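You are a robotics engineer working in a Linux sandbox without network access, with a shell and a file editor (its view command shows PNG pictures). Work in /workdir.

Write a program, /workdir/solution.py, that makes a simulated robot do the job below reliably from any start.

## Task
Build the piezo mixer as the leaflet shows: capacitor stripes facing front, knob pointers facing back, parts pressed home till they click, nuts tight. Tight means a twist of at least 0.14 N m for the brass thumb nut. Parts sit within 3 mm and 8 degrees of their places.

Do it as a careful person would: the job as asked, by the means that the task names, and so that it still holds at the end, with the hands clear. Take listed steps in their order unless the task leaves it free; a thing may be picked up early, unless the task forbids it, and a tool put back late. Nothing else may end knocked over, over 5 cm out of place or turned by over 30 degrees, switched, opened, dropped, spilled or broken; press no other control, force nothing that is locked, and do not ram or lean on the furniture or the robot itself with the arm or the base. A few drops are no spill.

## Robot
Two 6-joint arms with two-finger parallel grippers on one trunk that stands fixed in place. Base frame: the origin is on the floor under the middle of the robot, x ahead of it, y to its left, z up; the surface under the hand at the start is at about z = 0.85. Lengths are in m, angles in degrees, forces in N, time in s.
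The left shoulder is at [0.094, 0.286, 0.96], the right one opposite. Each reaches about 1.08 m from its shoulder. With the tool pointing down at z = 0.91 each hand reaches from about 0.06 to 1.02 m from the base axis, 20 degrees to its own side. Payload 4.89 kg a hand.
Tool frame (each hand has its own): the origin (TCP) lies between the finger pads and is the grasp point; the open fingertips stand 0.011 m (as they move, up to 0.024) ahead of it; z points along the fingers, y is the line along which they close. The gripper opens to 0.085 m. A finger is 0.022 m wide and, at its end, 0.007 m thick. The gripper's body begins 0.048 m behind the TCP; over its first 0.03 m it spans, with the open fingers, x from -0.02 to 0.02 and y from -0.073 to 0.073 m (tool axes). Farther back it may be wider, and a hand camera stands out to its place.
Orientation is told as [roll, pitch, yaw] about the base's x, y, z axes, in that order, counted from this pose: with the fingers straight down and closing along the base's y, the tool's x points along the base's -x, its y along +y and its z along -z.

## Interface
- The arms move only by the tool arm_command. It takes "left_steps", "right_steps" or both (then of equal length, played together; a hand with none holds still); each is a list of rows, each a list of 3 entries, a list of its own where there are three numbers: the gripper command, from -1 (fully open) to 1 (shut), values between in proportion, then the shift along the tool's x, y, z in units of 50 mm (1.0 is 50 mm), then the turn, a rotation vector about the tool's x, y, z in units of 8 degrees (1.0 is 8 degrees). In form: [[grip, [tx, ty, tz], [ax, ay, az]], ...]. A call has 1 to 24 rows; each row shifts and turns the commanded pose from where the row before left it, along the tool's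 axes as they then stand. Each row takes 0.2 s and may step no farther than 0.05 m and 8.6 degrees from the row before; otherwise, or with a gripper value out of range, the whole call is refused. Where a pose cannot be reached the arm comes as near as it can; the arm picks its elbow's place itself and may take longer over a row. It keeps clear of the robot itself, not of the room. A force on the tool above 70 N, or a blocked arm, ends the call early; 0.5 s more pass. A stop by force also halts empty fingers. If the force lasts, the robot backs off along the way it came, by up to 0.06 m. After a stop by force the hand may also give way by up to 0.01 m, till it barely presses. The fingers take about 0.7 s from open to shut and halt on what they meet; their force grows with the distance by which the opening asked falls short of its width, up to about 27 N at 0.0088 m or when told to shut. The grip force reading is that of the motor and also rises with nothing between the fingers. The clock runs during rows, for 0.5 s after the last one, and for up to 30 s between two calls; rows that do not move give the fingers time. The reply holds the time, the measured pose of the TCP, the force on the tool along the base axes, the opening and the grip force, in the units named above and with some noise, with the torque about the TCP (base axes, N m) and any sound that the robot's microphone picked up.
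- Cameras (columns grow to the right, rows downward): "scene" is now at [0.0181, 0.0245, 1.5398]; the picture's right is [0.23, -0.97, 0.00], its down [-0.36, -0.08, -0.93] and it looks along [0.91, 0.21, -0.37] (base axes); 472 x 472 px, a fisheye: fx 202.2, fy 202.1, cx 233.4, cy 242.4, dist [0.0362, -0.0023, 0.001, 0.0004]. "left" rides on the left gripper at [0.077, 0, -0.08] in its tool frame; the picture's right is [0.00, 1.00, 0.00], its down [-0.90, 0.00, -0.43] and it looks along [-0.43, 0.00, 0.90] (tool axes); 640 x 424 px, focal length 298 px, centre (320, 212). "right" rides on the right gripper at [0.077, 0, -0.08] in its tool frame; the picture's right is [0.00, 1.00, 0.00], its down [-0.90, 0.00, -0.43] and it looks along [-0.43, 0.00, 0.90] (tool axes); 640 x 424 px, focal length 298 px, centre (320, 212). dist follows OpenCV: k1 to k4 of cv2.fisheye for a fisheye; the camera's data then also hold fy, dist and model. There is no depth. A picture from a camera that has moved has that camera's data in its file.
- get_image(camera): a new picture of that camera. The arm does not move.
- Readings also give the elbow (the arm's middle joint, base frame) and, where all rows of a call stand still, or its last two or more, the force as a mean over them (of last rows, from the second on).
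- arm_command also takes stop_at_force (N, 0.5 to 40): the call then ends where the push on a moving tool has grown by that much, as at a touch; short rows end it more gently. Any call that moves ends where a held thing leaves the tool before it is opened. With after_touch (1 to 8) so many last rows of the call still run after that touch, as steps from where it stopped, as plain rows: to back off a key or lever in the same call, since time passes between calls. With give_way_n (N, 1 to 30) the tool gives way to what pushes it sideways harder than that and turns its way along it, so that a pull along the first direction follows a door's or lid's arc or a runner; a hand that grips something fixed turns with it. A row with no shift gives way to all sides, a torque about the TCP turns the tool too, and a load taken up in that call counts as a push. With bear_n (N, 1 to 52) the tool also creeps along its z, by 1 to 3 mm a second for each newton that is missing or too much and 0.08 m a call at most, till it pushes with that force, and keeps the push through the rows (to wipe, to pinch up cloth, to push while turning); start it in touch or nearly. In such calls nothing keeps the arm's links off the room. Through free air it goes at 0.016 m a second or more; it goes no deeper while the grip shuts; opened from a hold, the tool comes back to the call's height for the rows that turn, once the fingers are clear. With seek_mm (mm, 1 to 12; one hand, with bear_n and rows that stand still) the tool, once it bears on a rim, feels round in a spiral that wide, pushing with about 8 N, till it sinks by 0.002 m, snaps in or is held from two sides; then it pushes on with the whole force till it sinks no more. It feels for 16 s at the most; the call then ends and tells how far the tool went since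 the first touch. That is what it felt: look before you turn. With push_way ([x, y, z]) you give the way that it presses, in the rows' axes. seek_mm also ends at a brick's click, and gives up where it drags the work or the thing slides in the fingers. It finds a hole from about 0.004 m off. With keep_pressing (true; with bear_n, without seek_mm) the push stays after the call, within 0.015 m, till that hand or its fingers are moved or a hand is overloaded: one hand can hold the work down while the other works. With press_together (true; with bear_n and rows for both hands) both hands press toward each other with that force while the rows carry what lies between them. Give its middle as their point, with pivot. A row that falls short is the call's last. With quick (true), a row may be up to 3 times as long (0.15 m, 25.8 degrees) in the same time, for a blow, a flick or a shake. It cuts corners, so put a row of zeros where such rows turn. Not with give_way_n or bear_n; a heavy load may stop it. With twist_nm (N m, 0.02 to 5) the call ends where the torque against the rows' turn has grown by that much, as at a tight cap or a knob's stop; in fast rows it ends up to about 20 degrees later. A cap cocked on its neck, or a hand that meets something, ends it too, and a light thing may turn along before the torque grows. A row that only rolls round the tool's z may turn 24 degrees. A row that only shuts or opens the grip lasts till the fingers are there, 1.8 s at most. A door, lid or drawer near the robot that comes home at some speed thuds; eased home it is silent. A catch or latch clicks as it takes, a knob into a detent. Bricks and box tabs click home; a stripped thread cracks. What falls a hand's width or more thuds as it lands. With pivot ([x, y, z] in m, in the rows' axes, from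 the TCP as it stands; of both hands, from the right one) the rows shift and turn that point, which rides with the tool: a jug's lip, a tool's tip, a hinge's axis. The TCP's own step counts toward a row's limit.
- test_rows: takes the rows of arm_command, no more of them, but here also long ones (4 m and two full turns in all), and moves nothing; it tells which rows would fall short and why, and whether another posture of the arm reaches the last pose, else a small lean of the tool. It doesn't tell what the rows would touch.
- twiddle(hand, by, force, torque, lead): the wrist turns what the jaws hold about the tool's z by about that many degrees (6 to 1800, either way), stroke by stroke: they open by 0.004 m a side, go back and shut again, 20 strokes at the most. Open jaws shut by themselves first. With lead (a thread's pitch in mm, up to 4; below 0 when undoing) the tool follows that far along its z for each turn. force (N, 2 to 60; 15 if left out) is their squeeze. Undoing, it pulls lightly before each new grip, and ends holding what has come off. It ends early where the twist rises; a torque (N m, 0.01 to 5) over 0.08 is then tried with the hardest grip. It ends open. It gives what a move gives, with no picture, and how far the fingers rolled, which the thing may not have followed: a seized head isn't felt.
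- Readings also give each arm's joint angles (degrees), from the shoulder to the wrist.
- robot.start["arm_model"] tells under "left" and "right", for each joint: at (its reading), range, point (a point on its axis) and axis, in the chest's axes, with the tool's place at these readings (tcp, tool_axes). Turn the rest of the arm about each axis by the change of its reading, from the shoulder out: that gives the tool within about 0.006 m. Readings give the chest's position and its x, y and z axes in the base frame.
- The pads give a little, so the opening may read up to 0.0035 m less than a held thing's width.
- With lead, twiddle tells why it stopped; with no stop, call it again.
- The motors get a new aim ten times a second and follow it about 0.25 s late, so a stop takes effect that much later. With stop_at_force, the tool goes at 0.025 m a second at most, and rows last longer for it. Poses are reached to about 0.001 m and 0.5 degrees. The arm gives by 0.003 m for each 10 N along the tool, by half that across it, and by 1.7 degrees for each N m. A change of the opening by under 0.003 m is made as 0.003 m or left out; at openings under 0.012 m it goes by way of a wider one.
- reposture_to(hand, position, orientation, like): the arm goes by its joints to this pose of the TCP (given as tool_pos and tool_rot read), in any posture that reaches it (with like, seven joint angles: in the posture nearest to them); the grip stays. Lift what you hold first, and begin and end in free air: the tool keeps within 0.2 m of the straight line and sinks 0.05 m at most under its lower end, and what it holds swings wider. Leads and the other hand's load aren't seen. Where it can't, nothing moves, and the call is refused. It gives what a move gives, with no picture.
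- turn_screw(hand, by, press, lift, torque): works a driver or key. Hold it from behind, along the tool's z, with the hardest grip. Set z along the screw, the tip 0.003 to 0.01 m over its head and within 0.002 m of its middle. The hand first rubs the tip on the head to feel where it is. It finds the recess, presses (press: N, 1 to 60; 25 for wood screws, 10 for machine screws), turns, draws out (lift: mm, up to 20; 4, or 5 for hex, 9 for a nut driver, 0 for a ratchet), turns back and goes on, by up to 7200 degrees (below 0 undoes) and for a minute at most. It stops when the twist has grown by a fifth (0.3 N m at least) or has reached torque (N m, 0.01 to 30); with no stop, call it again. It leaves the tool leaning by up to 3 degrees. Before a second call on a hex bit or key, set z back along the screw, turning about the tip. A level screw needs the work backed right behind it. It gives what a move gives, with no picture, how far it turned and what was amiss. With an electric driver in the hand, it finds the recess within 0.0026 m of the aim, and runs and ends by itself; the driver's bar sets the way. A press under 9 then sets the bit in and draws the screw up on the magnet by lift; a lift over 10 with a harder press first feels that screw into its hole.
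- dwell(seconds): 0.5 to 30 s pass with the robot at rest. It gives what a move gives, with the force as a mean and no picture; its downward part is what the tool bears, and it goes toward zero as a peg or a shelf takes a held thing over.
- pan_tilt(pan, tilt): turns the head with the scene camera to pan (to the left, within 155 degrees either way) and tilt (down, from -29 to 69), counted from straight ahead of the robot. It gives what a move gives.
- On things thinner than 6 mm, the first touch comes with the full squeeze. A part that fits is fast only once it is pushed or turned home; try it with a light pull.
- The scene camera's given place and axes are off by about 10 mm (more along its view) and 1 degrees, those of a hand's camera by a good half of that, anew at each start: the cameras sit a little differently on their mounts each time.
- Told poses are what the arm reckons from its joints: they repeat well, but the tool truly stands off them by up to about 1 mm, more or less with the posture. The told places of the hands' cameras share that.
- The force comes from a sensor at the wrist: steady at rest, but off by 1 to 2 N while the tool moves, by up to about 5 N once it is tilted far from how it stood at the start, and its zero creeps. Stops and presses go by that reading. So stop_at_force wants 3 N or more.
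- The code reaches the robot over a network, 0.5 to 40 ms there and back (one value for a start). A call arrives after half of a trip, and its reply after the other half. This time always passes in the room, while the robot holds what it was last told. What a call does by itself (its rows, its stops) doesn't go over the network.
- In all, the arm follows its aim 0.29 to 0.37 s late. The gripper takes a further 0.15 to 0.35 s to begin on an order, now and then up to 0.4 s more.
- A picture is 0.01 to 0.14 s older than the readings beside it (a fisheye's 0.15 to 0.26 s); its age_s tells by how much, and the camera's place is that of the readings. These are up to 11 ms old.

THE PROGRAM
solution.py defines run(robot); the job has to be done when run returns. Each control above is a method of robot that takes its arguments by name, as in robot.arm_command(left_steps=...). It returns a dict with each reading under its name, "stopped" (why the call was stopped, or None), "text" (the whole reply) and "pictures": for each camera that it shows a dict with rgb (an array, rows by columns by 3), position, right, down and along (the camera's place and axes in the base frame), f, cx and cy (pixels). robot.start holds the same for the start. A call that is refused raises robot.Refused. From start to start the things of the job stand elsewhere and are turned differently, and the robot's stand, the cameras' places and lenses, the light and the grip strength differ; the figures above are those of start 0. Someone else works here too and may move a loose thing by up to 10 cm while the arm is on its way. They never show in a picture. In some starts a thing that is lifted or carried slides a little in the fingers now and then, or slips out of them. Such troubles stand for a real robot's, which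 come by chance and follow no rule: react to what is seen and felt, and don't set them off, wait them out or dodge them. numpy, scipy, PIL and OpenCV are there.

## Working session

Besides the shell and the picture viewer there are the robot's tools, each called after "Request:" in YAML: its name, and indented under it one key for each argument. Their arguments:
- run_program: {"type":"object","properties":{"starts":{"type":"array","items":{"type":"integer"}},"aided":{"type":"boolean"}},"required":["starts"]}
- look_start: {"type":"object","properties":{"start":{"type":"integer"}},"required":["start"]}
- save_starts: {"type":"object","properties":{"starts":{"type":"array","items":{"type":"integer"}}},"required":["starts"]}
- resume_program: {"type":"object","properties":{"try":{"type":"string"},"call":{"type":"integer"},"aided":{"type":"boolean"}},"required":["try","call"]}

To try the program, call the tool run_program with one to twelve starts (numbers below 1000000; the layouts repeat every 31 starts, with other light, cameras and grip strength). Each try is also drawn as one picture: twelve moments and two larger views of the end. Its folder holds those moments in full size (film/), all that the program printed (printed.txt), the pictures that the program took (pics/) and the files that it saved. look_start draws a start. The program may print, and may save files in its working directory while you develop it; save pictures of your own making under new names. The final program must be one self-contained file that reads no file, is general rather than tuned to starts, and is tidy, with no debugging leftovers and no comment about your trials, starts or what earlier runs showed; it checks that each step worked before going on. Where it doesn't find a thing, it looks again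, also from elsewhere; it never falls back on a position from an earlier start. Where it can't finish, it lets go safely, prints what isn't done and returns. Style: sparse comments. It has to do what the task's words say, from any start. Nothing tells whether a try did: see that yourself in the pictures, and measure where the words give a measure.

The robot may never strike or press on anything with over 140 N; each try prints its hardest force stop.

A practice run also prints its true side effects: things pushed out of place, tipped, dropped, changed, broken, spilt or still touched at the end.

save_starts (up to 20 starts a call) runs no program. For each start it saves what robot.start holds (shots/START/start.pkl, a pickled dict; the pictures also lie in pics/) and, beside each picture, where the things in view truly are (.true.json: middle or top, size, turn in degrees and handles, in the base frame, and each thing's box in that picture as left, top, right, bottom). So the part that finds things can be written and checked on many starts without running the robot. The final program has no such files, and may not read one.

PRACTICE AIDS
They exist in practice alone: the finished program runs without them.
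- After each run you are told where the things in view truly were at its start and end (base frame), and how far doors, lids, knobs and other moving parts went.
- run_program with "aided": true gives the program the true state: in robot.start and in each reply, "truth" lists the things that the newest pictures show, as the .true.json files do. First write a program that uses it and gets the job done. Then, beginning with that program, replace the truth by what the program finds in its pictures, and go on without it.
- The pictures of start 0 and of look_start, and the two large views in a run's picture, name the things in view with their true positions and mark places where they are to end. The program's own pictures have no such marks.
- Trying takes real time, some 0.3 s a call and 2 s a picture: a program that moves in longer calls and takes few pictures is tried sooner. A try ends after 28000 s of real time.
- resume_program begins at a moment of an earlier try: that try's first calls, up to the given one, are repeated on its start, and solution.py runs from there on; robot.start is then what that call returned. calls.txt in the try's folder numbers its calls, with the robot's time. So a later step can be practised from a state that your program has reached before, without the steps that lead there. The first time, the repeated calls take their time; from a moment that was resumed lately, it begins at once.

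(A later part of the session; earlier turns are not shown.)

```bash
cd /workdir && cat src/10_kin.py src/20_shape.py src/25_parts.py
```

```text
import functools
import math

import cv2
import numpy as np
from scipy.spatial.transform import Rotation

MM = 0.001
TABLE = 0.85
EX, EY, EZ = np.eye(3)
DOWN = np.diag([-1.0, 1.0, -1.0])
SIDE = {"left": 1, "right": -1}
JOINT_LOW = np.array([-165, -90, 10, -60, 12, -171])
JOINT_HIGH = np.array([165, 107, 158, 268, 165, 171])


def rot(axis, degrees):
    return cv2.Rodrigues(np.asarray(axis, float) * math.radians(degrees))[0]


def rotvec(R):
    return Rotation.from_matrix(R).as_rotvec(degrees=True)


def unit(v):
    return v / (np.linalg.norm(v, axis=-1, keepdims=True) + 1e-12)


def pose(p=(0, 0, 0), R=None):
    T = np.eye(4)
    T[:3, 3] = p
    if R is not None:
        T[:3, :3] = R
    return T


def inv(T):
    return pose(-T[:3, :3].T @ T[:3, 3], T[:3, :3].T)


def apply(T, points):
    return np.asarray(points) @ T[:3, :3].T + T[:3, 3]


def shifted(T, by):
    T = np.array(T)
    T[..., :3, 3] += by
    return T


def gap_between(A, B):
    """How far apart two poses are, in m and degrees."""
    return np.linalg.norm(A[:3, 3] - B[:3, 3]), np.linalg.norm(rotvec(A[:3, :3].T @ B[:3, :3]))


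def line(A, B, step=0.04, turn=7.5):
    """Poses from A (left out) to B."""
    distance, angle = gap_between(A, B)
    count = max(1, math.ceil(distance / step), math.ceil(angle / turn))
    axis = rotvec(A[:3, :3].T @ B[:3, :3])
    return [pose(A[:3, 3] + t * (B[:3, 3] - A[:3, 3]), A[:3, :3] @ rot(axis, t)) for t in np.arange(1, count + 1) / count]


def dot(a, b):
    return (a * b).sum(-1)


def shoulder(side):
    return np.array([0.06, 0.42 * SIDE[side], 0.96])


def joints_for(side, T):
    """Joint angles (degrees) of tool poses, and whether each lies in range."""
    s = SIDE[side]
    T = np.asarray(T).reshape(-1, 4, 4)
    x, z = T[:, :3, 0], T[:, :3, 2]
    wrist = T[:, :3, 3] - 0.242 * z - shoulder(side)
    r = np.maximum(np.hypot(wrist[:, 0], wrist[:, 1]), 0.135)
    head = np.arctan2(wrist[:, 1], wrist[:, 0]) + s * np.arcsin(0.134 / r)
    out = np.stack([np.cos(head), np.sin(head), 0 * head], 1)
    across = np.cross(EZ, out)
    link = unit(np.cross(z, across))
    a, b = dot(wrist - 0.1 * link, out), (wrist - 0.1 * link)[:, 2]
    elbow = np.arccos(np.clip((a * a + b * b - 0.425**2 - 0.392**2) / (2 * 0.425 * 0.392), -1, 1))
    lift = np.arctan2(a, b) - np.arctan2(0.392 * np.sin(elbow), 0.425 + 0.392 * np.cos(elbow))
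    bend = lift + elbow + np.pi / 2 - np.arctan2(dot(link, out), link[:, 2])
    bend = (bend + 1.35) % (2 * np.pi) - 1.35
    swing = np.pi / 2 + np.arcsin(np.clip(s * dot(z, across), -1, 1))
    spin = s * np.arctan2(dot(np.cross(link, x), z), -dot(link, x))
    q = np.degrees(np.stack([-s * head, lift, elbow, bend, swing, spin], 1))
    return q, ((q > JOINT_LOW) & (q < JOINT_HIGH)).all(1) & (r > 0.2)


def chain(side, q):
    """Tool poses and the corner points of the arm at joint angles."""
    s = SIDE[side]
    q = np.radians(np.asarray(q, float).reshape(-1, 6))
    head = -s * q[:, 0]
    out = np.stack([np.cos(head), np.sin(head), 0 * head], 1)
    across = np.cross(EZ, out)

    def leaning(angle):
        return out * np.sin(angle)[:, None] + EZ * np.cos(angle)[:, None]

    inward = -s * across
    top = shoulder(side) + 0.138 * inward
    elbow = top + 0.425 * leaning(q[:, 1])
    fore = elbow - 0.131 * inward
    fore_end = fore + 0.392 * leaning(q[:, 1] + q[:, 2])
    knee = fore_end + 0.127 * inward
    link = leaning(q[:, 1] + q[:, 2] + np.pi / 2 - q[:, 3])
    wrist = knee + 0.1 * link
    z = np.cross(across, link) * np.sin(q[:, 4:5]) + inward * np.cos(q[:, 4:5])
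    x = -link * np.cos(q[:, 5:]) + s * np.cross(z, link) * np.sin(q[:, 5:])
    T = np.tile(np.eye(4), (len(q), 1, 1))
    T[:, :3] = np.stack([x, np.cross(z, x), z, wrist + 0.242 * z], -1)
    return T, np.stack([top, elbow, fore, fore_end, knee, wrist], 1)


class Solid:
    """A convex prism in mm: an outline in x, y between two heights."""

    def __init__(self, outline, low, high, paint, smooth=False, at=None, seen=True):
        self.outline, self.low, self.high = np.array(outline, float) * MM, low * MM, high * MM
        self.paint, self.smooth, self.seen = paint, smooth, seen
        self.at = np.eye(4) if at is None else at
        self.flat = high - low < 0.3

    def sides(self):
        a, b = self.outline, np.roll(self.outline, -1, 0)
        return a, b, unit(np.c_[b[:, 1] - a[:, 1], a[:, 0] - b[:, 0], 0 * a[:, 0]])

    def corners(self):
        return apply(self.at, [(x, y, z) for x, y in self.outline for z in (self.low, self.high)])

    def planes(self):
        a, _, n = self.sides()
        every = 3 if len(a) > 12 else 1
        normals = np.r_[n[::every], [EZ, -EZ]]
        offsets = np.r_[dot(n[:, :2], a)[::every] * (0.97 if every > 1 else 1), self.high, -self.low]
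        if every > 1:
            offsets[:-2] += 0.03 * normals[:-2, :2] @ a.mean(0)
        normals = normals @ self.at[:3, :3].T
        planes = np.c_[normals, offsets + normals @ self.at[:3, 3]]
        return planes[np.arange(14) % len(planes)]

    def edges(self, step):
        """Rows of point, direction, both faces' normals, and whether it shows only as an outline."""
        a, b, n = self.sides()
        rows = []

        def add(p, q, n1, n2, only_outline=False):
            count = max(1, round(np.linalg.norm(q - p) / step))
            for t in (np.arange(count) + 0.5) / count:
                rows.append(np.r_[p + t * (q - p), unit(q - p), n1, n2, only_outline])

        for i in range(len(a)):
            add(np.r_[a[i], self.high], np.r_[b[i], self.high], EZ, EZ if self.flat else n[i])
            if not self.flat:
                add(np.r_[b[i], self.low], np.r_[a[i], self.low], -EZ, n[i])
                add(np.r_[a[i], self.low], np.r_[a[i], self.high], n[i - 1], n[i], self.smooth)
        rows = np.array(rows)
        rows[:, :12] = (rows[:, :12].reshape(-1, 3) @ self.at[:3, :3].T).reshape(-1, 12)
        rows[:, :3] += self.at[:3, 3]
        return rows

    def skin(self, step):
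        """Rows of point, normal and area that cover the surface."""
        a, b, n = self.sides()

        def spread(length):
            count = max(1, round(length / step))
            return (np.arange(count) + 0.5) / count

        rows = []
        if not self.flat:
            every = max(1, min(3, round(step / np.linalg.norm(b[0] - a[0])))) if len(a) > 12 else 1
            for i in range(0, len(a), every):
                along, up = spread(np.linalg.norm(b[i] - a[i])), spread(self.high - self.low)
                area = every * np.linalg.norm(b[i] - a[i]) * (self.high - self.low) / len(along) / len(up)
                rows += [np.r_[a[i] + s * (b[i] - a[i]), self.low + t * (self.high - self.low), n[i], area]
                         for s in along for t in up]
        corner, size = a.min(0), np.ptp(a, axis=0)
        grid = np.array([corner + size * (s, t) for s in spread(size[0]) for t in spread(size[1])])
        area = size.prod() / len(grid)
        for p in grid[(grid @ n[:, :2].T <= dot(n[:, :2], a)).all(1)]:
            rows.append(np.r_[p, self.high, EZ, area])
            if not self.flat:
                rows.append(np.r_[p, self.low, -EZ, area])
        rows = np.array(rows)
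        rows[:, :3], rows[:, 3:6] = apply(self.at, rows[:, :3]), rows[:, 3:6] @ self.at[:3, :3].T
        return rows


def hull(points):
    return cv2.convexHull(np.float32(points))[:, 0]


def box(x, y, width, depth, low, high, paint, **more):
    corners = np.array([(-1, -1), (1, -1), (1, 1), (-1, 1)]) * (width / 2, depth / 2)
    return Solid(corners + (x, y), low, high, paint, **more)


def drum(x, y, across, low, high, paint, corners=None, **more):
    count = corners or (36 if across > 8 else 12)
    turn = (np.arange(count) + 0.5) * 2 * np.pi / count
    outline = np.c_[np.cos(turn), np.sin(turn)] * across / 2 + (x, y)
    return Solid(outline, low, high, paint, smooth=corners is None, **more)


def spot(x, y, across, height, paint):
    return drum(x, y, across, height, height + 0.05, paint)


def patch(x, y, width, depth, height, paint, **more):
    return box(x, y, width, depth, height, height + 0.05, paint, **more)


class Shape:
    """A rigid thing made of solids, with samples of its edges and of its surface."""

    def __init__(self, solids, edge_step=1.5, skin_step=3.0):
        self.solids = solids
        self.corners = [s.corners() for s in solids if not s.flat]
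        self.planes = np.array([s.planes() for s in solids if not s.flat], np.float32)
        edges = [s.edges(edge_step * MM) for s in solids if s.seen]
        self.edges = np.concatenate(edges or [np.zeros((0, 13))])
        self.edge_of = np.repeat([i for i, s in enumerate(solids) if s.seen], [len(e) for e in edges]).astype(int)
        outside = self.depth(self.edges[:, :3]) > -0.2 * MM
        self.edges, self.edge_of = self.edges[outside], self.edge_of[outside]
        skins = [s.skin(skin_step * MM) for s in solids]
        skin_of = np.repeat(np.arange(len(solids)), [len(s) for s in skins])
        self.skin = np.concatenate(skins)
        above = self.skin[:, :3] + 0.02 * MM * self.skin[:, 3:6]
        outside = self.depth(above, np.array([s.planes() for s in solids], np.float32)) > 0
        self.skin, self.skin_of = self.skin[outside], skin_of[outside]
        self.points = self.skin[:, :3]

    def depth(self, points, planes=None):
        """Signed distance (never too large) from points to the shape."""
        planes = self.planes if planes is None else planes
        points = np.asarray(points, np.float32)
        nearest = np.full(points.shape[:-1], 1.0, np.float32)
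        for p in planes:
            nearest = np.minimum(nearest, (points @ p[:, :3].T - p[:, 3]).max(-1))
        return nearest

    def hides(self, points, eye):
        """Whether the shape lies between each point and the eye."""
        rays = (eye - points).astype(np.float32)
        start = points.astype(np.float32) + unit(rays) * 0.4 * MM
        hidden = np.zeros(len(points), bool)
        for p in self.planes:
            speed = rays @ p[:, :3].T + 1e-12
            t = (p[:, 3] - 0.05 * MM - start @ p[:, :3].T) / speed
            enter = np.where(speed < 0, t, 0).max(1)
            hidden |= enter < np.where(speed > 0, t, 1).min(1)
        return hidden


# Shapes in mm. The chassis' x runs to the mixer's right, its y to the back; z starts at the table.
COLOURS = ("red", "yellow", "green", "blue")
CHANNEL_X = dict(zip(COLOURS, (-80, -44, -8, 28)))
BOARD, SOCKET_TOP, SLOT_TOP, POST_TOP, STUD_TOP, SHAFT_TOP = 16, 23.6, 25, 58.5, 69.5, 71.5
CAP_SOCKETS = ((8, 52), (50, 52))
MODULE_SOCKET = (82, 12)
BATTERY_BAY = (-62, 52)
POSTS = ((-117, -62), (117, -62), (117, 62), (-117, 62))
SHAFTS = {**{c: (x, -46) for c, x in CHANNEL_X.items()}, "black": (74, -36)}
ACROSS = pose(R=np.array([EY, EZ, EX]).T)
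LENS = pose((0.077, 0, -0.08), np.array([[0, -0.9031, -0.4295], [1, 0, 0], [0, -0.4295, 0.9031]]))


def chassis_solids():
    solids = [box(0, 0, 260, 150, 0, 14, "black"), box(0, 0, 252, 142, 14, BOARD, "board"),
              box(0, -73.5, 260, 3, 14, 34.5, "black")]
    for colour, x in CHANNEL_X.items():
        solids += [box(x, 0, 10, 40, BOARD, SLOT_TOP, "black"), patch(x, -27.5, 14, 7, BOARD + 0.3, colour),
                   patch(x, 0, 1.8, 30, SLOT_TOP, "black")]
    for x, y in CAP_SOCKETS:
        solids += [box(x, y, 24, 24, BOARD, SOCKET_TOP, "white")]
        solids += [spot(x, y + dy, 2.3, SOCKET_TOP, "black") for dy in (-5, 5)]
    x, y = MODULE_SOCKET
    solids += [box(x, y, 30, 30, BOARD, SOCKET_TOP, "white")]
    solids += [spot(x + dx, y + dy, 2.3, SOCKET_TOP, "black") for dx in (-9, 9) for dy in (-9, 9)]
    x, y = BATTERY_BAY
    for end in (-1, 1):
        solids += [box(x + 25.8 * end, y, 2, 31, BOARD, 22.7, "black")]
        solids += [box(x + 20 * end, y + dy, 12, 2, BOARD, 22.7, "black") for dy in (-14.6, 14.6)]
    solids += [box(x + 27.6, y, 1.4, 22, BOARD, 32, "steel")]
    for x, y in POSTS:
        solids += [drum(x, y, 11, BOARD, POST_TOP, "brass", 6), drum(x, y, 4.5, POST_TOP, STUD_TOP, "steel")]
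    for x, y in SHAFTS.values():
        solids += [box(x, y, 13, 13, BOARD, 48, "teal"), drum(x, y, 8, 48, 60.5, "steel"),
                   drum(x, y, 5.8, 60.5, SHAFT_TOP, "steel"), box(x, -64, 16, 16, BOARD, 32, "black")]
    return solids


def panel_solids():
    solids = [box(0, 0, 260.5, 150.3, 0.4, 2, "grey"), box(0, 6.5, 52, 29.4, 2, 21.7, "black"),
              patch(0, 6.5, 47, 25, 21.7, "cream")]
    solids += [spot(x, y, 6, 2, "black") for x, y in POSTS]
    solids += [spot(x, y, 10.6, 2, "black") for x, y in SHAFTS.values()]
    return solids + [patch(x, -66, 20, 6, 2.4, colour) for colour, x in CHANNEL_X.items()]


def battery_solids():
    return [box(-7, 0, 32, 26, 0, 17, "teal"), box(16, 0, 14, 26, 0, 17, "white"),
            box(24.5, 0, 3, 18, 5.5, 11.5, "steel", seen=False)]


def capacitor_solids():
    """The stripe faces -y; z starts at the can's foot."""
    return [drum(0, 0, 21.3, 0, 24.6, "purple"), box(0, -9.8, 9.3, 2.2, 0.3, 25.3, "white"), spot(0, 0, 17, 25, "steel"),
            drum(0, -5, 1.8, -7, 0, "steel", seen=False), drum(0, 5, 1.8, -7, 0, "steel", seen=False)]


def module_solids():
    pins = [drum(x, y, 1.8, -7, 0, "brass", seen=False) for x in (-9, 9) for y in (-9, 9)]
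    return [box(0, 0, 27.8, 27.8, 0, 16.3, "orange"), *pins]


def card_solids(colour):
    """The faces lie along x; z starts at the collar's foot."""
    return [box(0, 0, 11.6, 34, 5.9, 27.2, colour), box(0, 0, 10, 40, 0, 3, "black"),
            box(0, 0, 1.6, 38.3, 3, 27.5, "board"), box(0, 0, 1.4, 29.3, -7.8, 0, "contacts")]


def nut_solids():
    return [drum(0, 0, 20, 0, 10, "brass"), spot(0, 0, 5.3, 10, "black")]


def knob_solids(colour):
    """The pointer faces +y."""
    across = 26 if colour == "black" else 19
    return [drum(0, 0, across, 0, 16, colour), patch(0, across / 4, 2.6, across / 2, 16, "white"),
            box(0, across / 2, 2.6, 0.8, 2, 16, "white", seen=False)]


def finger_reach(opening):
    """How far the fingertips stand ahead of the TCP."""
    return (np.sqrt(57.5**2 - (opening / MM / 2 - 5.5) ** 2) - 33) * MM


def fingertip_solids(opening):
    half, tip = opening / MM / 2, finger_reach(opening) / MM
    corner = [(6 + 5 * math.cos(a), tip - 5 + 5 * math.sin(a)) for a in np.radians((0, 30, 60, 90))]
    outline = [(-11, tip - 37.5), (11, tip - 37.5), *corner, *[(-x, z) for x, z in corner[::-1]]]
    upright = pose(R=rot(EX, 90))
    layers = ((half, half + 1.4), (half + 1.4, half + 6.6))
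    return [Solid(outline, *sorted((s * a, s * b)), "pad", smooth=True, at=upright) for s in (-1, 1) for a, b in layers]


def finger_solids(opening, shut=None):
    """Both fingers with their links, as they sweep from opening to shut; the first four are the fingertips."""
    shut = opening if shut is None else shut
    inner, half, tip, back = shut / MM / 2, opening / MM / 2, finger_reach(shut) / MM, finger_reach(opening) / MM
    layers = ((11, [(inner, back - 38), (half + 8, back - 38), (half + 7, tip), (inner, tip)]),
              (10, [(half + 6, back - 47), (half + 31, back - 47), (half + 10, back - 13), (half + 6, back - 10)]),
              (14, [(inner, back - 51), (half + 32, back - 57), (half + 31, back - 47), (half + 22, back - 33),
                    (inner, back - 37)]),
              (20, [(6, -90), (62, -90), (max(62, half + 31), -72), (half + 31, back - 54), (inner, back - 50),
                    (6, -70)]))
    return [Solid(hull(np.array(outline) * (s, 1)), -width, width, "pad", at=ACROSS)
            for width, outline in layers for s in (-1, 1)]


def body_solids():
    return [box(0, 0, 60, 76, -142, -68, "pad"), drum(0, 0, 78, -150, -90, "pad"), box(-38, 0, 26, 32, -117, -78, "pad"),
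            box(0, 0, 30, 30, -28, 2, "pad", at=LENS), box(55, 0, 60, 16, -125, -95, "pad")]
```

```bash
cd /workdir && cat src/30_fit.py src/50_room.py
```

```text
def twist_pose(twist):
    return pose(twist[:3], cv2.Rodrigues(np.array(twist[3:], float))[0])


def pose_twist(T):
    return np.r_[T[:3, 3], np.radians(rotvec(T[:3, :3]))]


def adjoint(T):
    R = T[:3, :3]
    return np.block([[R, np.cross(T[:3, 3], R.T).T], [np.zeros((3, 3)), R]])


def spread(mm, degrees):
    """The information matrix of a pose that is known to so many mm and degrees."""
    return np.diag(1 / np.r_[np.ones(3) * mm * MM, np.radians(np.ones(3) * degrees)] ** 2)


class View:
    """A picture of a hand camera."""

    def __init__(self, picture, mount):
        axes = np.stack([picture["right"], picture["down"], picture["along"]], 1)
        self.told = pose(picture["position"], Rotation.from_matrix(axes).as_matrix())
        self.mount = mount
        self.f, self.centre = picture["f"], np.array([picture["cx"], picture["cy"]]) - 0.5
        self.rgb = np.asarray(picture["rgb"], np.float32)
        self.size = np.array(self.rgb.shape[1::-1])
        self.screens = []

    @property
    def camera(self):
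        return self.told @ self.mount

    def pixels(self, local):
        return local[..., :2] / np.maximum(local[..., 2:], 0.01) * self.f + self.centre

    def project(self, points):
        return self.pixels(apply(inv(self.camera), points))

    def inside(self, px, margin=2):
        return ((px > margin) & (px < self.size - 1 - margin)).all(-1)

    def edge_samples(self, shape, T, screens=()):
        """Indices of the shape's edge samples that this view shows."""
        to_camera = inv(self.camera) @ T
        eye = inv(to_camera)[:3, 3]
        rows = shape.edges
        ray = unit(eye - rows[:, :3])
        first, second = dot(ray, rows[:, 6:9]), dot(ray, rows[:, 9:12])
        shown = np.where(rows[:, 12] > 0, first * second < 0, np.maximum(first, second) > 0.12)
        local = apply(to_camera, rows[:, :3])
        index = np.flatnonzero(shown & self.inside(self.pixels(local), 4) & (local[:, 2] > 0.03))
        for other, at in [(shape, T), *self.screens, *screens]:
            into = inv(at) @ T
            index = index[~other.hides(apply(into, rows[index, :3]), apply(into, eye))]
        return index

    def match(self, shape, T, index, reach):
        """For edge samples: the offset to the picture's edge, its weight, and its change with a camera-frame twist."""
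        to_camera = inv(self.camera) @ T
        rows = shape.edges[index]
        local = apply(to_camera, rows[:, :3])
        px = self.pixels(local)
        along = unit(self.pixels(local + 1e-4 * rows[:, 3:6] @ to_camera[:3, :3].T) - px)
        normal = along[:, ::-1] * (1, -1)
        steps = np.arange(-2 * math.ceil(2 * reach + 1.5), 2 * math.ceil(2 * reach + 1.5) + 1) / 2
        across = px[:, None] + steps[:, None] * normal[:, None]
        profile = sum(cv2.remap(self.rgb, (across + s * along[:, None]).astype(np.float32), None, cv2.INTER_LINEAR)
                      for s in (-1, 0, 1)) / 3
        change = profile[:, 4:] + profile[:, 3:-1] - profile[:, 1:-3] - profile[:, :-4]
        strength, steps = np.linalg.norm(change, axis=2) / 2, steps[3:-3]
        before, peak, after = strength[:, :-2], strength[:, 1:-1], strength[:, 2:]
        merit = ((peak >= before) & (peak > after)) * peak / (peak + 25) * np.exp(-0.5 * (steps / reach) ** 2)
        best = merit.argmax(1)
        before, peak, after = (v[np.arange(len(best)), best] for v in (before, peak, after))
        offset = steps[best] + 0.25 * np.clip((before - after) / (before - 2 * peak + after - 1e-6), -1, 1)
        weight = (merit.max(1) > 0) * peak**2 / (peak**2 + 14**2)
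        slope = np.c_[normal, -dot(normal, local[:, :2]) / local[:, 2]] * self.f / local[:, 2:]
        return offset, weight, np.c_[slope, np.cross(local, slope)]

    def equations(self, shape, T, index, reach):
        """Normal equations for a camera-frame twist of the shape, and the share of its edges that are found."""
        if len(index) < 8:
            return np.zeros((6, 6)), np.zeros(6), 0.0
        offset, weight, jacobian = self.match(shape, T, index, reach)
        found = float(np.mean(weight * np.exp(-0.5 * (offset / 0.8) ** 2)))
        weight = weight / (1 + (offset / (0.6 * reach)) ** 2) ** 2
        return jacobian.T * weight @ jacobian, jacobian.T @ (weight * offset), found


def fit_edges(views, shape, T, prior, reaches=(3, 2, 1.2, 0.8), screens=(), anchor=None):
    """Refines a pose; prior tells how well the anchor (T itself if none) is known, in the shape's axes."""
    anchor = T if anchor is None else anchor
    for reach in reaches:
        samples = [view.edge_samples(shape, T, screens) for view in views]
        for _ in range(3):
            H, g, found = prior.copy(), -prior @ pose_twist(inv(anchor) @ T), 0.0
            for view, index in zip(views, samples):
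                h, b, share = view.equations(shape, T, index, reach)
                A = adjoint(inv(view.camera) @ T)
                H, g, found = H + A.T @ h @ A, g + A.T @ b, found + share * len(index)
            T = T @ twist_pose(np.linalg.solve(H, g))
    return T, found / max(1, sum(map(len, samples)))


def loosened(H, g, play):
    """Normal equations once a pose error with the information play is allowed for."""
    keep = np.eye(6) - H @ np.linalg.inv(H + play)
    return keep @ H, keep @ g


def rough_mount(view, tips):
    """The shift of a camera on its mount that lays the fingertips' edges on those in its picture."""
    tool = view.told @ inv(LENS)
    index = view.edge_samples(tips, tool)[::2]
    local = apply(inv(LENS), tips.edges[index, :3])
    along = unit(view.pixels(local + 1e-4 * tips.edges[index, 3:6] @ LENS[:3, :3]) - view.pixels(local))
    grey = cv2.GaussianBlur(np.log(view.rgb.mean(2) + 20), (0, 0), 1.0)
    gradient = np.dstack([cv2.Sobel(grey, -1, 1, 0), cv2.Sobel(grey, -1, 0, 1)]) / 8
    gradient /= np.linalg.norm(gradient, axis=2, keepdims=True) + 0.03
    best = np.zeros(3)
    for reach, step in ((15, 1.0), (1, 0.25)):
        axis = np.arange(-reach, reach + step, step) * MM
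        shifts = best + np.stack(np.meshgrid(axis, axis, axis), -1).reshape(-1, 3)
        px = view.pixels(local - shifts[:, None]).astype(np.float32)
        found = cv2.remap(gradient, px, None, cv2.INTER_LINEAR)
        best = shifts[np.abs(dot(found, along[:, ::-1] * (1, -1))).mean(1).argmax()]
    return pose(best)


def disc(radius):
    return cv2.getStructuringElement(cv2.MORPH_ELLIPSE, (2 * radius + 1, 2 * radius + 1))


@functools.cache
def hand_points(opening_mm, shut_mm):
    """Points on the fingertips and on the rest of the hand, in the tool frame."""
    solids = finger_solids(opening_mm * MM, shut_mm * MM)
    tips, rest = Shape(solids[:4], 3, 4), Shape(solids[4:] + body_solids(), 8, 9)
    return [np.float32(np.concatenate([s.points, s.edges[:, :3], *s.corners])) for s in (tips, rest)]


def arm_points(side, q):
    """Points along the middle of the arm's links."""
    tool, corner = chain(side, q)
    top, elbow, fore, fore_end, knee, wrist = np.moveaxis(corner, 1, 0)
    z, inward = tool[:, :3, 2], unit(knee - fore_end)
    links = ((top, elbow, 5), (fore - 0.035 * inward, fore_end, 10), (fore_end - 0.02 * inward, knee + 0.03 * inward, 5),
             (knee, wrist + 0.3 * (wrist - knee), 4), (wrist - 0.03 * z, wrist + 0.11 * z, 4))
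    return np.concatenate([np.linspace(a, b, count, axis=1) for a, b, count in links], 1)


class Relief:
    """The heights of everything on the table in cells of 1 mm, and the wall on the left."""

    CORNER, CELLS = np.array([0.1, -0.6]), (1280, 1440)

    def __init__(self, placed, wall):
        self.wall = wall
        height = np.full(self.CELLS, TABLE, np.float32)
        for corners in sorted((apply(T, c) for shape, T in placed for c in shape.corners), key=lambda c: c[:, 2].max()):
            outline = np.rint(hull((corners[:, :2] - self.CORNER)[:, ::-1] / MM - 0.5)).astype(np.int32)
            cv2.fillConvexPoly(height, outline, max(TABLE, corners[:, 2].max()))
        self.maps = {0: (height, 1)}

    def widened(self, mm):
        if mm not in self.maps:
            cell = 1 if mm < 6 else 2 if mm < 20 else 8
            coarse = cv2.dilate(self.maps[0][0], np.ones((cell, cell), np.uint8), anchor=(0, 0))[::cell, ::cell]
            self.maps[mm] = cv2.dilate(coarse, disc(round(mm / cell))), cell
        return self.maps[mm]

    def under(self, points, mm):
        height, cell = self.widened(mm)
        i, j = (np.clip(((points[..., k] - self.CORNER[k]) / (cell * MM)).astype(np.int32), 0, height.shape[k] - 1)
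                for k in (0, 1))
        return height[i, j]

    def above(self, poses, points, mm):
        """For each pose: how far the points stay above all that lies within mm to their side."""
        poses = np.float32(poses).reshape(-1, 4, 4)
        world = points @ poses[:, :3, :3].transpose(0, 2, 1) + poses[:, None, :3, 3]
        clear = (world[..., 2] - self.under(world, mm)).min(1)
        return np.where(world[..., 1].max(1) < self.wall - 5 * MM, clear, -1)

    def arm_clear(self, side, q):
        points = arm_points(side, q)
        return ((points[..., 2] - 0.055 > self.under(points, 48)) & (points[..., 1] < self.wall - 0.055)).all(1)

    def room_for(self, tools, opening, shut):
        """0 where the hand doesn't fit at a tool pose, 1 where it just fits, 2 where it has room to spare."""
        tips, rest = hand_points(round(opening / MM), round(shut / MM))
        fits = (self.above(tools, tips, 2) > 0.5 * MM) & (self.above(tools, rest, 6) > 3 * MM)
        room = fits.astype(int)
        if fits.any():
            room[fits] += (self.above(tools[fits], tips, 5) > 0.5 * MM) & (self.above(tools[fits], rest, 12) > 7 * MM)
        return room

    def headroom(self, tools, opening, load=None):
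        """How far hand and load stay above what they might brush on their way."""
        points = np.concatenate(hand_points(5 * math.ceil(opening / MM / 5 - 0.1), 5 * math.floor(opening / MM / 5)))[::2]
        return self.above(tools, points if load is None else np.r_[points, np.float32(load)], 12)

    def transit(self, side, start, goal, opening, load=None):
        """Tool poses from one set of joint angles to another, lifted over what lies between."""
        t = np.linspace(0, 1, 61)[:, None]
        ease, bump = np.clip(1.3 * t - 0.15, 0, 1), np.clip(np.minimum(t, 1 - t) / 0.2, 0, 1)
        needed = np.minimum(15 * MM, self.headroom(chain(side, [start, goal])[0], opening, load).min() - 3 * MM)
        for lift, swing in ((0, 0), (3, 0), (6, 0), (6, 8), (10, 0), (15, 0), (15, 12), (25, 0), (25, 20)):
            q = start + (ease if lift else t) * (goal - start) + bump * (swing * SIDE[side], -lift, 0, -lift, 0, 0)
            tools = chain(side, q)[0]
            if ((q > JOINT_LOW - 4).all() and self.arm_clear(side, q[4:-4]).all()
                    and self.headroom(tools[2:-2], opening, load).min() > needed):
                return thinned(tools)
        return None


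def thinned(tools):
    """Few poses that follow the same way, each within one row of the last."""
    kept = [tools[0]]
    for tool, following in zip(tools[1:], tools[2:]):
        distance, angle = gap_between(kept[-1], following)
        if distance > 0.045 or angle > 8.2:
            kept += line(kept[-1], tool, 0.046, 8.3)
    return kept[1:] + line(kept[-1], tools[-1], 0.046, 8.3)
```

```bash
cd /workdir && cat src/55_grasp.py src/60_arm.py; cat dev.py build.py exp/logged.py truth.py
```

```text
FINGER_GAP, RELEASE_GAP = 5 * MM, 3.5 * MM


class Grasps:
    """Ways to pinch a part: tool poses in its frame, with widths and costs."""

    def __init__(self, pinches, deep):
        """pinches: closing axis, width and middle (mm) and cost; deep: how far the tips reach past the middle."""
        rows = []
        for axis, width, middle, cost in pinches:
            across = unit(np.cross(axis, EZ)) if abs(axis[2]) < 0.9 else EX
            for angle in np.arange(0, 360, 5):
                z = rot(axis, angle) @ across
                rows.append(np.r_[np.cross(axis, z), axis, z, np.array(middle) * MM, width * MM, cost])
        rows = np.array(rows)
        self.axes, self.middle = rows[:, :9].reshape(-1, 3, 3).transpose(0, 2, 1), rows[:, 9:12]
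        self.width, self.cost, self.deep = rows[:, 12], rows[:, 13], deep * MM

    def clear_of(self, floors):
        """Tool poses with the fingertips kept above floors (normal and height in the part's frame), and their costs."""
        x, y, z = np.moveaxis(self.axes, 2, 0)
        tip = self.middle + self.deep * z
        usable = np.ones(len(tip), bool)
        for normal, height in floors * 2:
            low = tip @ normal - 11 * MM * np.abs(x @ normal) - (self.width / 2 + 12 * MM) * np.abs(y @ normal)
            way = normal - (y @ normal)[:, None] * y
            tip = tip + way * (np.maximum(height - low, 0) / np.maximum(way @ normal, 0.1))[:, None]
            usable &= z @ normal < -0.35
        past, aside = dot(tip - self.middle, z), np.abs(dot(tip - self.middle, x))
        usable &= (past > 0) & (aside < 11 * MM)
        tools = np.tile(np.eye(4), (len(tip), 1, 1))
        tools[:, :3, :3], tools[:, :3, 3] = self.axes, tip - finger_reach(self.width)[:, None] * z
        cost = self.cost + 0.4 * np.maximum(5 - past / MM, 0) + 0.3 * np.maximum(aside / MM - 5, 0)
        return tools[usable], self.width[usable], cost[usable]


def flat_pinches(axis, width, middle, cost=0.0):
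    return [(s * axis, width, middle, cost) for s in (-1, 1)]


def round_pinches(width, middle, step=10):
    return [(rot(EZ, angle) @ EY, width, middle, 0.0) for angle in range(0, 360, step)]


def table_floor(at, margin=2 * MM):
    """The table top in the frame of a part at a pose."""
    return at[2, :3], TABLE + margin - at[2, 3]


def posture(side, tools, lift):
    """Joint angles at tool poses, and what each costs: infinite where it, or the way up from it, is out of reach."""
    q, fine = joints_for(side, tools)
    high, fine_high = joints_for(side, shifted(tools, lift * EZ))
    lean = np.degrees(np.arccos(np.clip(-tools[:, 2, 2], -1, 1)))
    cost = (lean / 30) ** 2 + np.maximum(30 - high[:, 2], 0) / 10 + np.maximum(np.abs(q[:, 5]) - 150, 0) / 15
    return q, np.where(fine & fine_high & (lean < 68) & (np.abs(high - q).max(1) < 45), cost, np.inf)


class Carry:
    """One hand's plan to take a part from one pose to another."""

    def __init__(self, arm, grasp, width, start, end, cost):
        self.arm, self.grasp, self.width, self.start, self.end, self.cost = arm, grasp, width, start, end, cost


def plan_carry(arm, grasps, start, ends, floors, relief, lift=0.05, extra=None):
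    """The cheapest carry from start to any of ends, or None."""
    held, width, cost = grasps.clear_of(floors)
    q_pick, pick_cost = posture(arm.side, start @ held, lift)
    cost = cost + pick_cost + 6 * np.abs((start @ held)[:, 2, 1]) + np.abs(q_pick[:, 5] - arm.joints[5]) / 600
    if extra:
        cost = cost + extra(held)
    usable = np.isfinite(cost)
    usable[usable] = relief.arm_clear(arm.side, q_pick[usable])
    held, width, cost, q_pick = held[usable], width[usable], cost[usable], q_pick[usable]
    places = (np.array(ends)[:, None] @ held).reshape(-1, 4, 4)
    of = np.tile(np.arange(len(held)), len(ends))
    q_place, place_cost = posture(arm.side, places, lift)
    total = cost[of] + place_cost + np.abs(q_place[:, 5] - q_pick[of, 5]) / 400
    order = np.argsort(total)[:np.isfinite(total).sum()]
    pick_room, best = np.full(len(held), -1), None
    for first in range(0, len(order), 60):
        batch = order[first:first + 60]
        if best and total[batch[0]] >= best.cost:
            break
        batch = batch[relief.arm_clear(arm.side, q_place[batch])]
        for w in np.unique(width[of[batch]]):
            some = batch[width[of[batch]] == w]
            new = np.unique(of[some][pick_room[of[some]] < 0])
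            pick_room[new] = relief.room_for(start @ held[new], w + 2 * FINGER_GAP, w)
            some = some[pick_room[of[some]] > 0]
            for k, room in zip(some, relief.room_for(places[some], w + 2 * RELEASE_GAP, w)):
                price = total[k] + 1.5 * (2 - pick_room[of[k]]) + 0.7 * (2 - room)
                if room and (best is None or price < best.cost):
                    best = Carry(arm, held[of[k]], w, start, ends[k // len(held)], price)
    return best


class Trouble(Exception):
    """A step didn't go as planned."""


class Arm:
    def __init__(self, robot, side):
        self.robot, self.side = robot, side
        self.grip, self.mount = -1.0, np.eye(4)
        self.read(robot.start)

    def read(self, reply):
        side = self.side
        turn = Rotation.from_euler("xyz", reply[f"{side}_tool_rot"], degrees=True).as_matrix()
        self.tool = pose(reply[f"{side}_tool_pos"], turn @ DOWN)
        self.joints = np.array(reply[f"{side}_joint angles"])[[0, 1, 3, 4, 5, 6]]
        self.opening = float(np.clip(reply[f"{side}_gripper_width"], 0, 0.085))
        self.force = np.array(reply[f"{side}_force"])
        self.stopped, self.text = reply["stopped"], reply["text"]

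    def follow(self, tools, rest=0, **options):
        """Moves through tool poses, then stands still for so many rows; false if it was stopped."""
        steps = [inv(a) @ b for a, b in zip([self.tool, *tools], tools)] + [np.eye(4)] * rest
        rows = [[self.grip, (s[:3, 3] / 0.05).tolist(), (rotvec(s[:3, :3]) / 8).tolist()] for s in steps]
        for first in range(0, len(rows), 24):
            self.read(self.robot.arm_command(**{f"{self.side}_steps": rows[first:first + 24]}, **options))
            if self.stopped:
                return False
        return True

    def move(self, goal, step=0.03, rest=0, **options):
        return self.follow(line(self.tool, goal, step), rest, **options)

    def set_opening(self, opening):
        self.grip = float(np.clip(1 - opening / 0.0425, -1, 1))

    def jaws(self, opening):
        self.set_opening(opening)
        self.follow([], rest=1)

    def press(self, force, way=-EZ, rest=6, **options):
        push_way = (self.tool[:3, :3].T @ way).tolist()
        self.follow([], rest, bear_n=force, push_way=push_way, **options)

    def look(self):
        return self.view(self.robot.get_image(camera=self.side)["pictures"][self.side])

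    def view(self, picture):
        view = View(picture, self.mount)
        view.screens = [(finger_shape(round(self.opening / MM)), view.told @ inv(LENS))]
        return view

    def calibrate(self):
        """Finds how the camera sits on its mount from the open fingers in the first picture."""
        tips = Shape(fingertip_solids(self.opening), 1, 20)
        view = View(self.robot.start["pictures"][self.side], np.eye(4))
        view.mount = rough_mount(view, tips)
        tool = view.told @ inv(LENS)
        seen, _ = fit_edges([view], tips, tool, spread(10, 0.7), (2, 1.2, 0.8))
        self.mount = inv(view.told) @ tool @ inv(seen) @ view.camera


@functools.cache
def finger_shape(opening_mm):
    return Shape(finger_solids(opening_mm * MM), 50, 50)
import glob,sys,pickle,time
for _f in sorted(glob.glob('/workdir/src/*.py')): exec(compile(open(_f).read(),_f,'exec'))
from ld import load,bgr,calls,pics
from mont import mont
np.set_printoptions(precision=2,suppress=True,linewidth=160)
def draw(view,items,scale=3,crop=True,margin=15,gain=None):
    im=view.rgb[:,:,::-1]
    im=np.clip(im*(gain or 1),0,255).astype('u1')
    im=cv2.resize(im,None,fx=scale,fy=scale,interpolation=cv2.INTER_CUBIC);A=[]
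    for shape,T in items:
        idx=view.edge_samples(shape,T);px=view.project(apply(T,shape.edges[idx,:3]));A.append(px)
        for u,v in (px+.5)*scale-.5: cv2.circle(im,(int(round(u)),int(round(v))),0 if scale<3 else 1,(255,0,255),-1)
    A=np.concatenate(A)
    if crop and len(A):
        a=np.maximum((A.min(0)-margin)*scale,0).astype(int);b=((A.max(0)+margin)*scale).astype(int);im=im[a[1]:b[1],a[0]:b[0]]
    return im
def fitdims(views,Ts,solids,which,reach=1.5,step=1.0):
    """per solid: refit bounding extents; prints new (cx,cy,w,d,low,high)"""
    for it,r in enumerate((reach*2,reach,reach,reach*.6)):
        sh=Shape(solids,step,20);N={i:[np.eye(6)*1e7,np.zeros(6),0] for i in which}
        for v,T in zip(views,Ts):
            idx=v.edge_samples(sh,T)
            if len(idx)<5: continue
            off,w,J=v.match(sh,T,idx,r);w=w/(1+(off/(.6*r))**2)**2
            for i in which:
                m=sh.edge_of[idx]==i;s=solids[i]
                Jl=J[m,:3]@(inv(v.camera)@T@s.at)[:3,:3];P=apply(inv(s.at),sh.edges[idx[m],:3])
                lo=np.r_[s.outline.min(0),s.low];hi=np.r_[s.outline.max(0),s.high];t=(P-lo)/(hi-lo)
                if s.flat: t[:,2]=1
                K=np.c_[Jl*(1-t),Jl*t];N[i][0]+=K.T*w[m]@K;N[i][1]+=K.T@(w[m]*off[m]);N[i][2]+=w[m].sum()
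        for i in which:
            s=solids[i];d=np.linalg.solve(N[i][0],N[i][1]);lo=np.r_[s.outline.min(0),s.low];hi=np.r_[s.outline.max(0),s.high]
            l2,h2=lo+d[:3],hi+d[3:]
            if s.flat: l2[2]=h2[2]-.05*MM
            s.outline=l2[:2]+(s.outline-lo[:2])/(hi-lo)[:2]*(h2-l2)[:2];s.low,s.high=l2[2],h2[2]
    for i in which:
        s=solids[i];lo,hi=s.outline.min(0)/MM,s.outline.max(0)/MM
        print(i,s.paint,'c',((lo+hi)/2).round(1),'s',(hi-lo).round(1),'z',round(s.low/MM,1),round(s.high/MM,1),'n',int(N[i][2]))
import sys,glob
# build.py final | debug | exp/file.py
mode=sys.argv[1]
src=''.join(open(f).read() for f in sorted(glob.glob('/workdir/src/*.py')))
if mode=='final':
    src=''.join(l for l in src.splitlines(True) if not l.lstrip().startswith('dbg('))
else:
    src+=open('/workdir/exp/logged.py').read()
    if mode!='debug': src+='\n\n'+open(mode).read()
    src+='\n\nrun = logged(run)\n'
compile(src,'s','exec');open('/workdir/solution.py','w').write(src);print(len(src.splitlines()),'lines')


import pickle as _pk, time as _tm, traceback as _tb
_OUT = open("out.txt", "w")
_LOG = []


def dbg(*a):
    with np.printoptions(precision=1, suppress=True, linewidth=200):
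        print(*a, file=_OUT, flush=True)


class Logged:
    def __init__(self, robot):
        self._r, self.start, self.Refused, self._n, self._p = robot, robot.start, robot.Refused, 0, 0
        _LOG.append(("start", {}, robot.start))

    def __getattr__(self, name):
        def call(**k):
            t0 = _tm.time()
            r = getattr(self._r, name)(**k)
            r["real"] = _tm.time() - t0
            self._n += 1
            _LOG.append((name, k, r))
            opts = {a: (len(b) if a.endswith("steps") else b) for a, b in k.items() if a != "push_way"}
            if name == "get_image":
                dbg(f"#{self._n} pic", k["camera"], f"r{r['real']:.1f}")
                return r
            s = k.get("hand") or ("left" if "left_steps" in k else "right")
            extra = [l for l in r["text"].split("\n") if not l.startswith(("time", "left_", "right_", "chest", "head", "hardest", "stops so", "left joints", "right joints"))]
            if s + "_tool_pos" in r:
                dbg(f"#{self._n} t{r['time']} r{r['real']:.1f} {name if name != 'arm_command' else ''} {opts} p{r[s+'_tool_pos']} F{r[s+'_force']} w{r[s+'_gripper_width']*1000:.1f} g{r[s+'_gripper_force']}", *extra)
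            return r
        return call


def logged(job):
    def run(robot):
        t = _tm.time(), _tm.process_time()
        try:
            job(Logged(robot))
        except Exception:
            dbg(_tb.format_exc()); print(_tb.format_exc()[-600:])
        _pk.dump(_LOG, open("log.pkl", "wb"))
        print("real", round(_tm.time() - t[0]), "cpu", round(_tm.process_time() - t[1]), "from", _tm.strftime("%X", _tm.gmtime(t[0])))
    return run
import json,pickle
def truth(s):
    T={}
    for c in ['left','right','scene']:
        for t in json.load(open(f'/workdir/shots/{s}/pics/000_{c}.true.json'))['things']:
            T[(t['name'],tuple(t['centre']))]=t
    return list(T.values())
```

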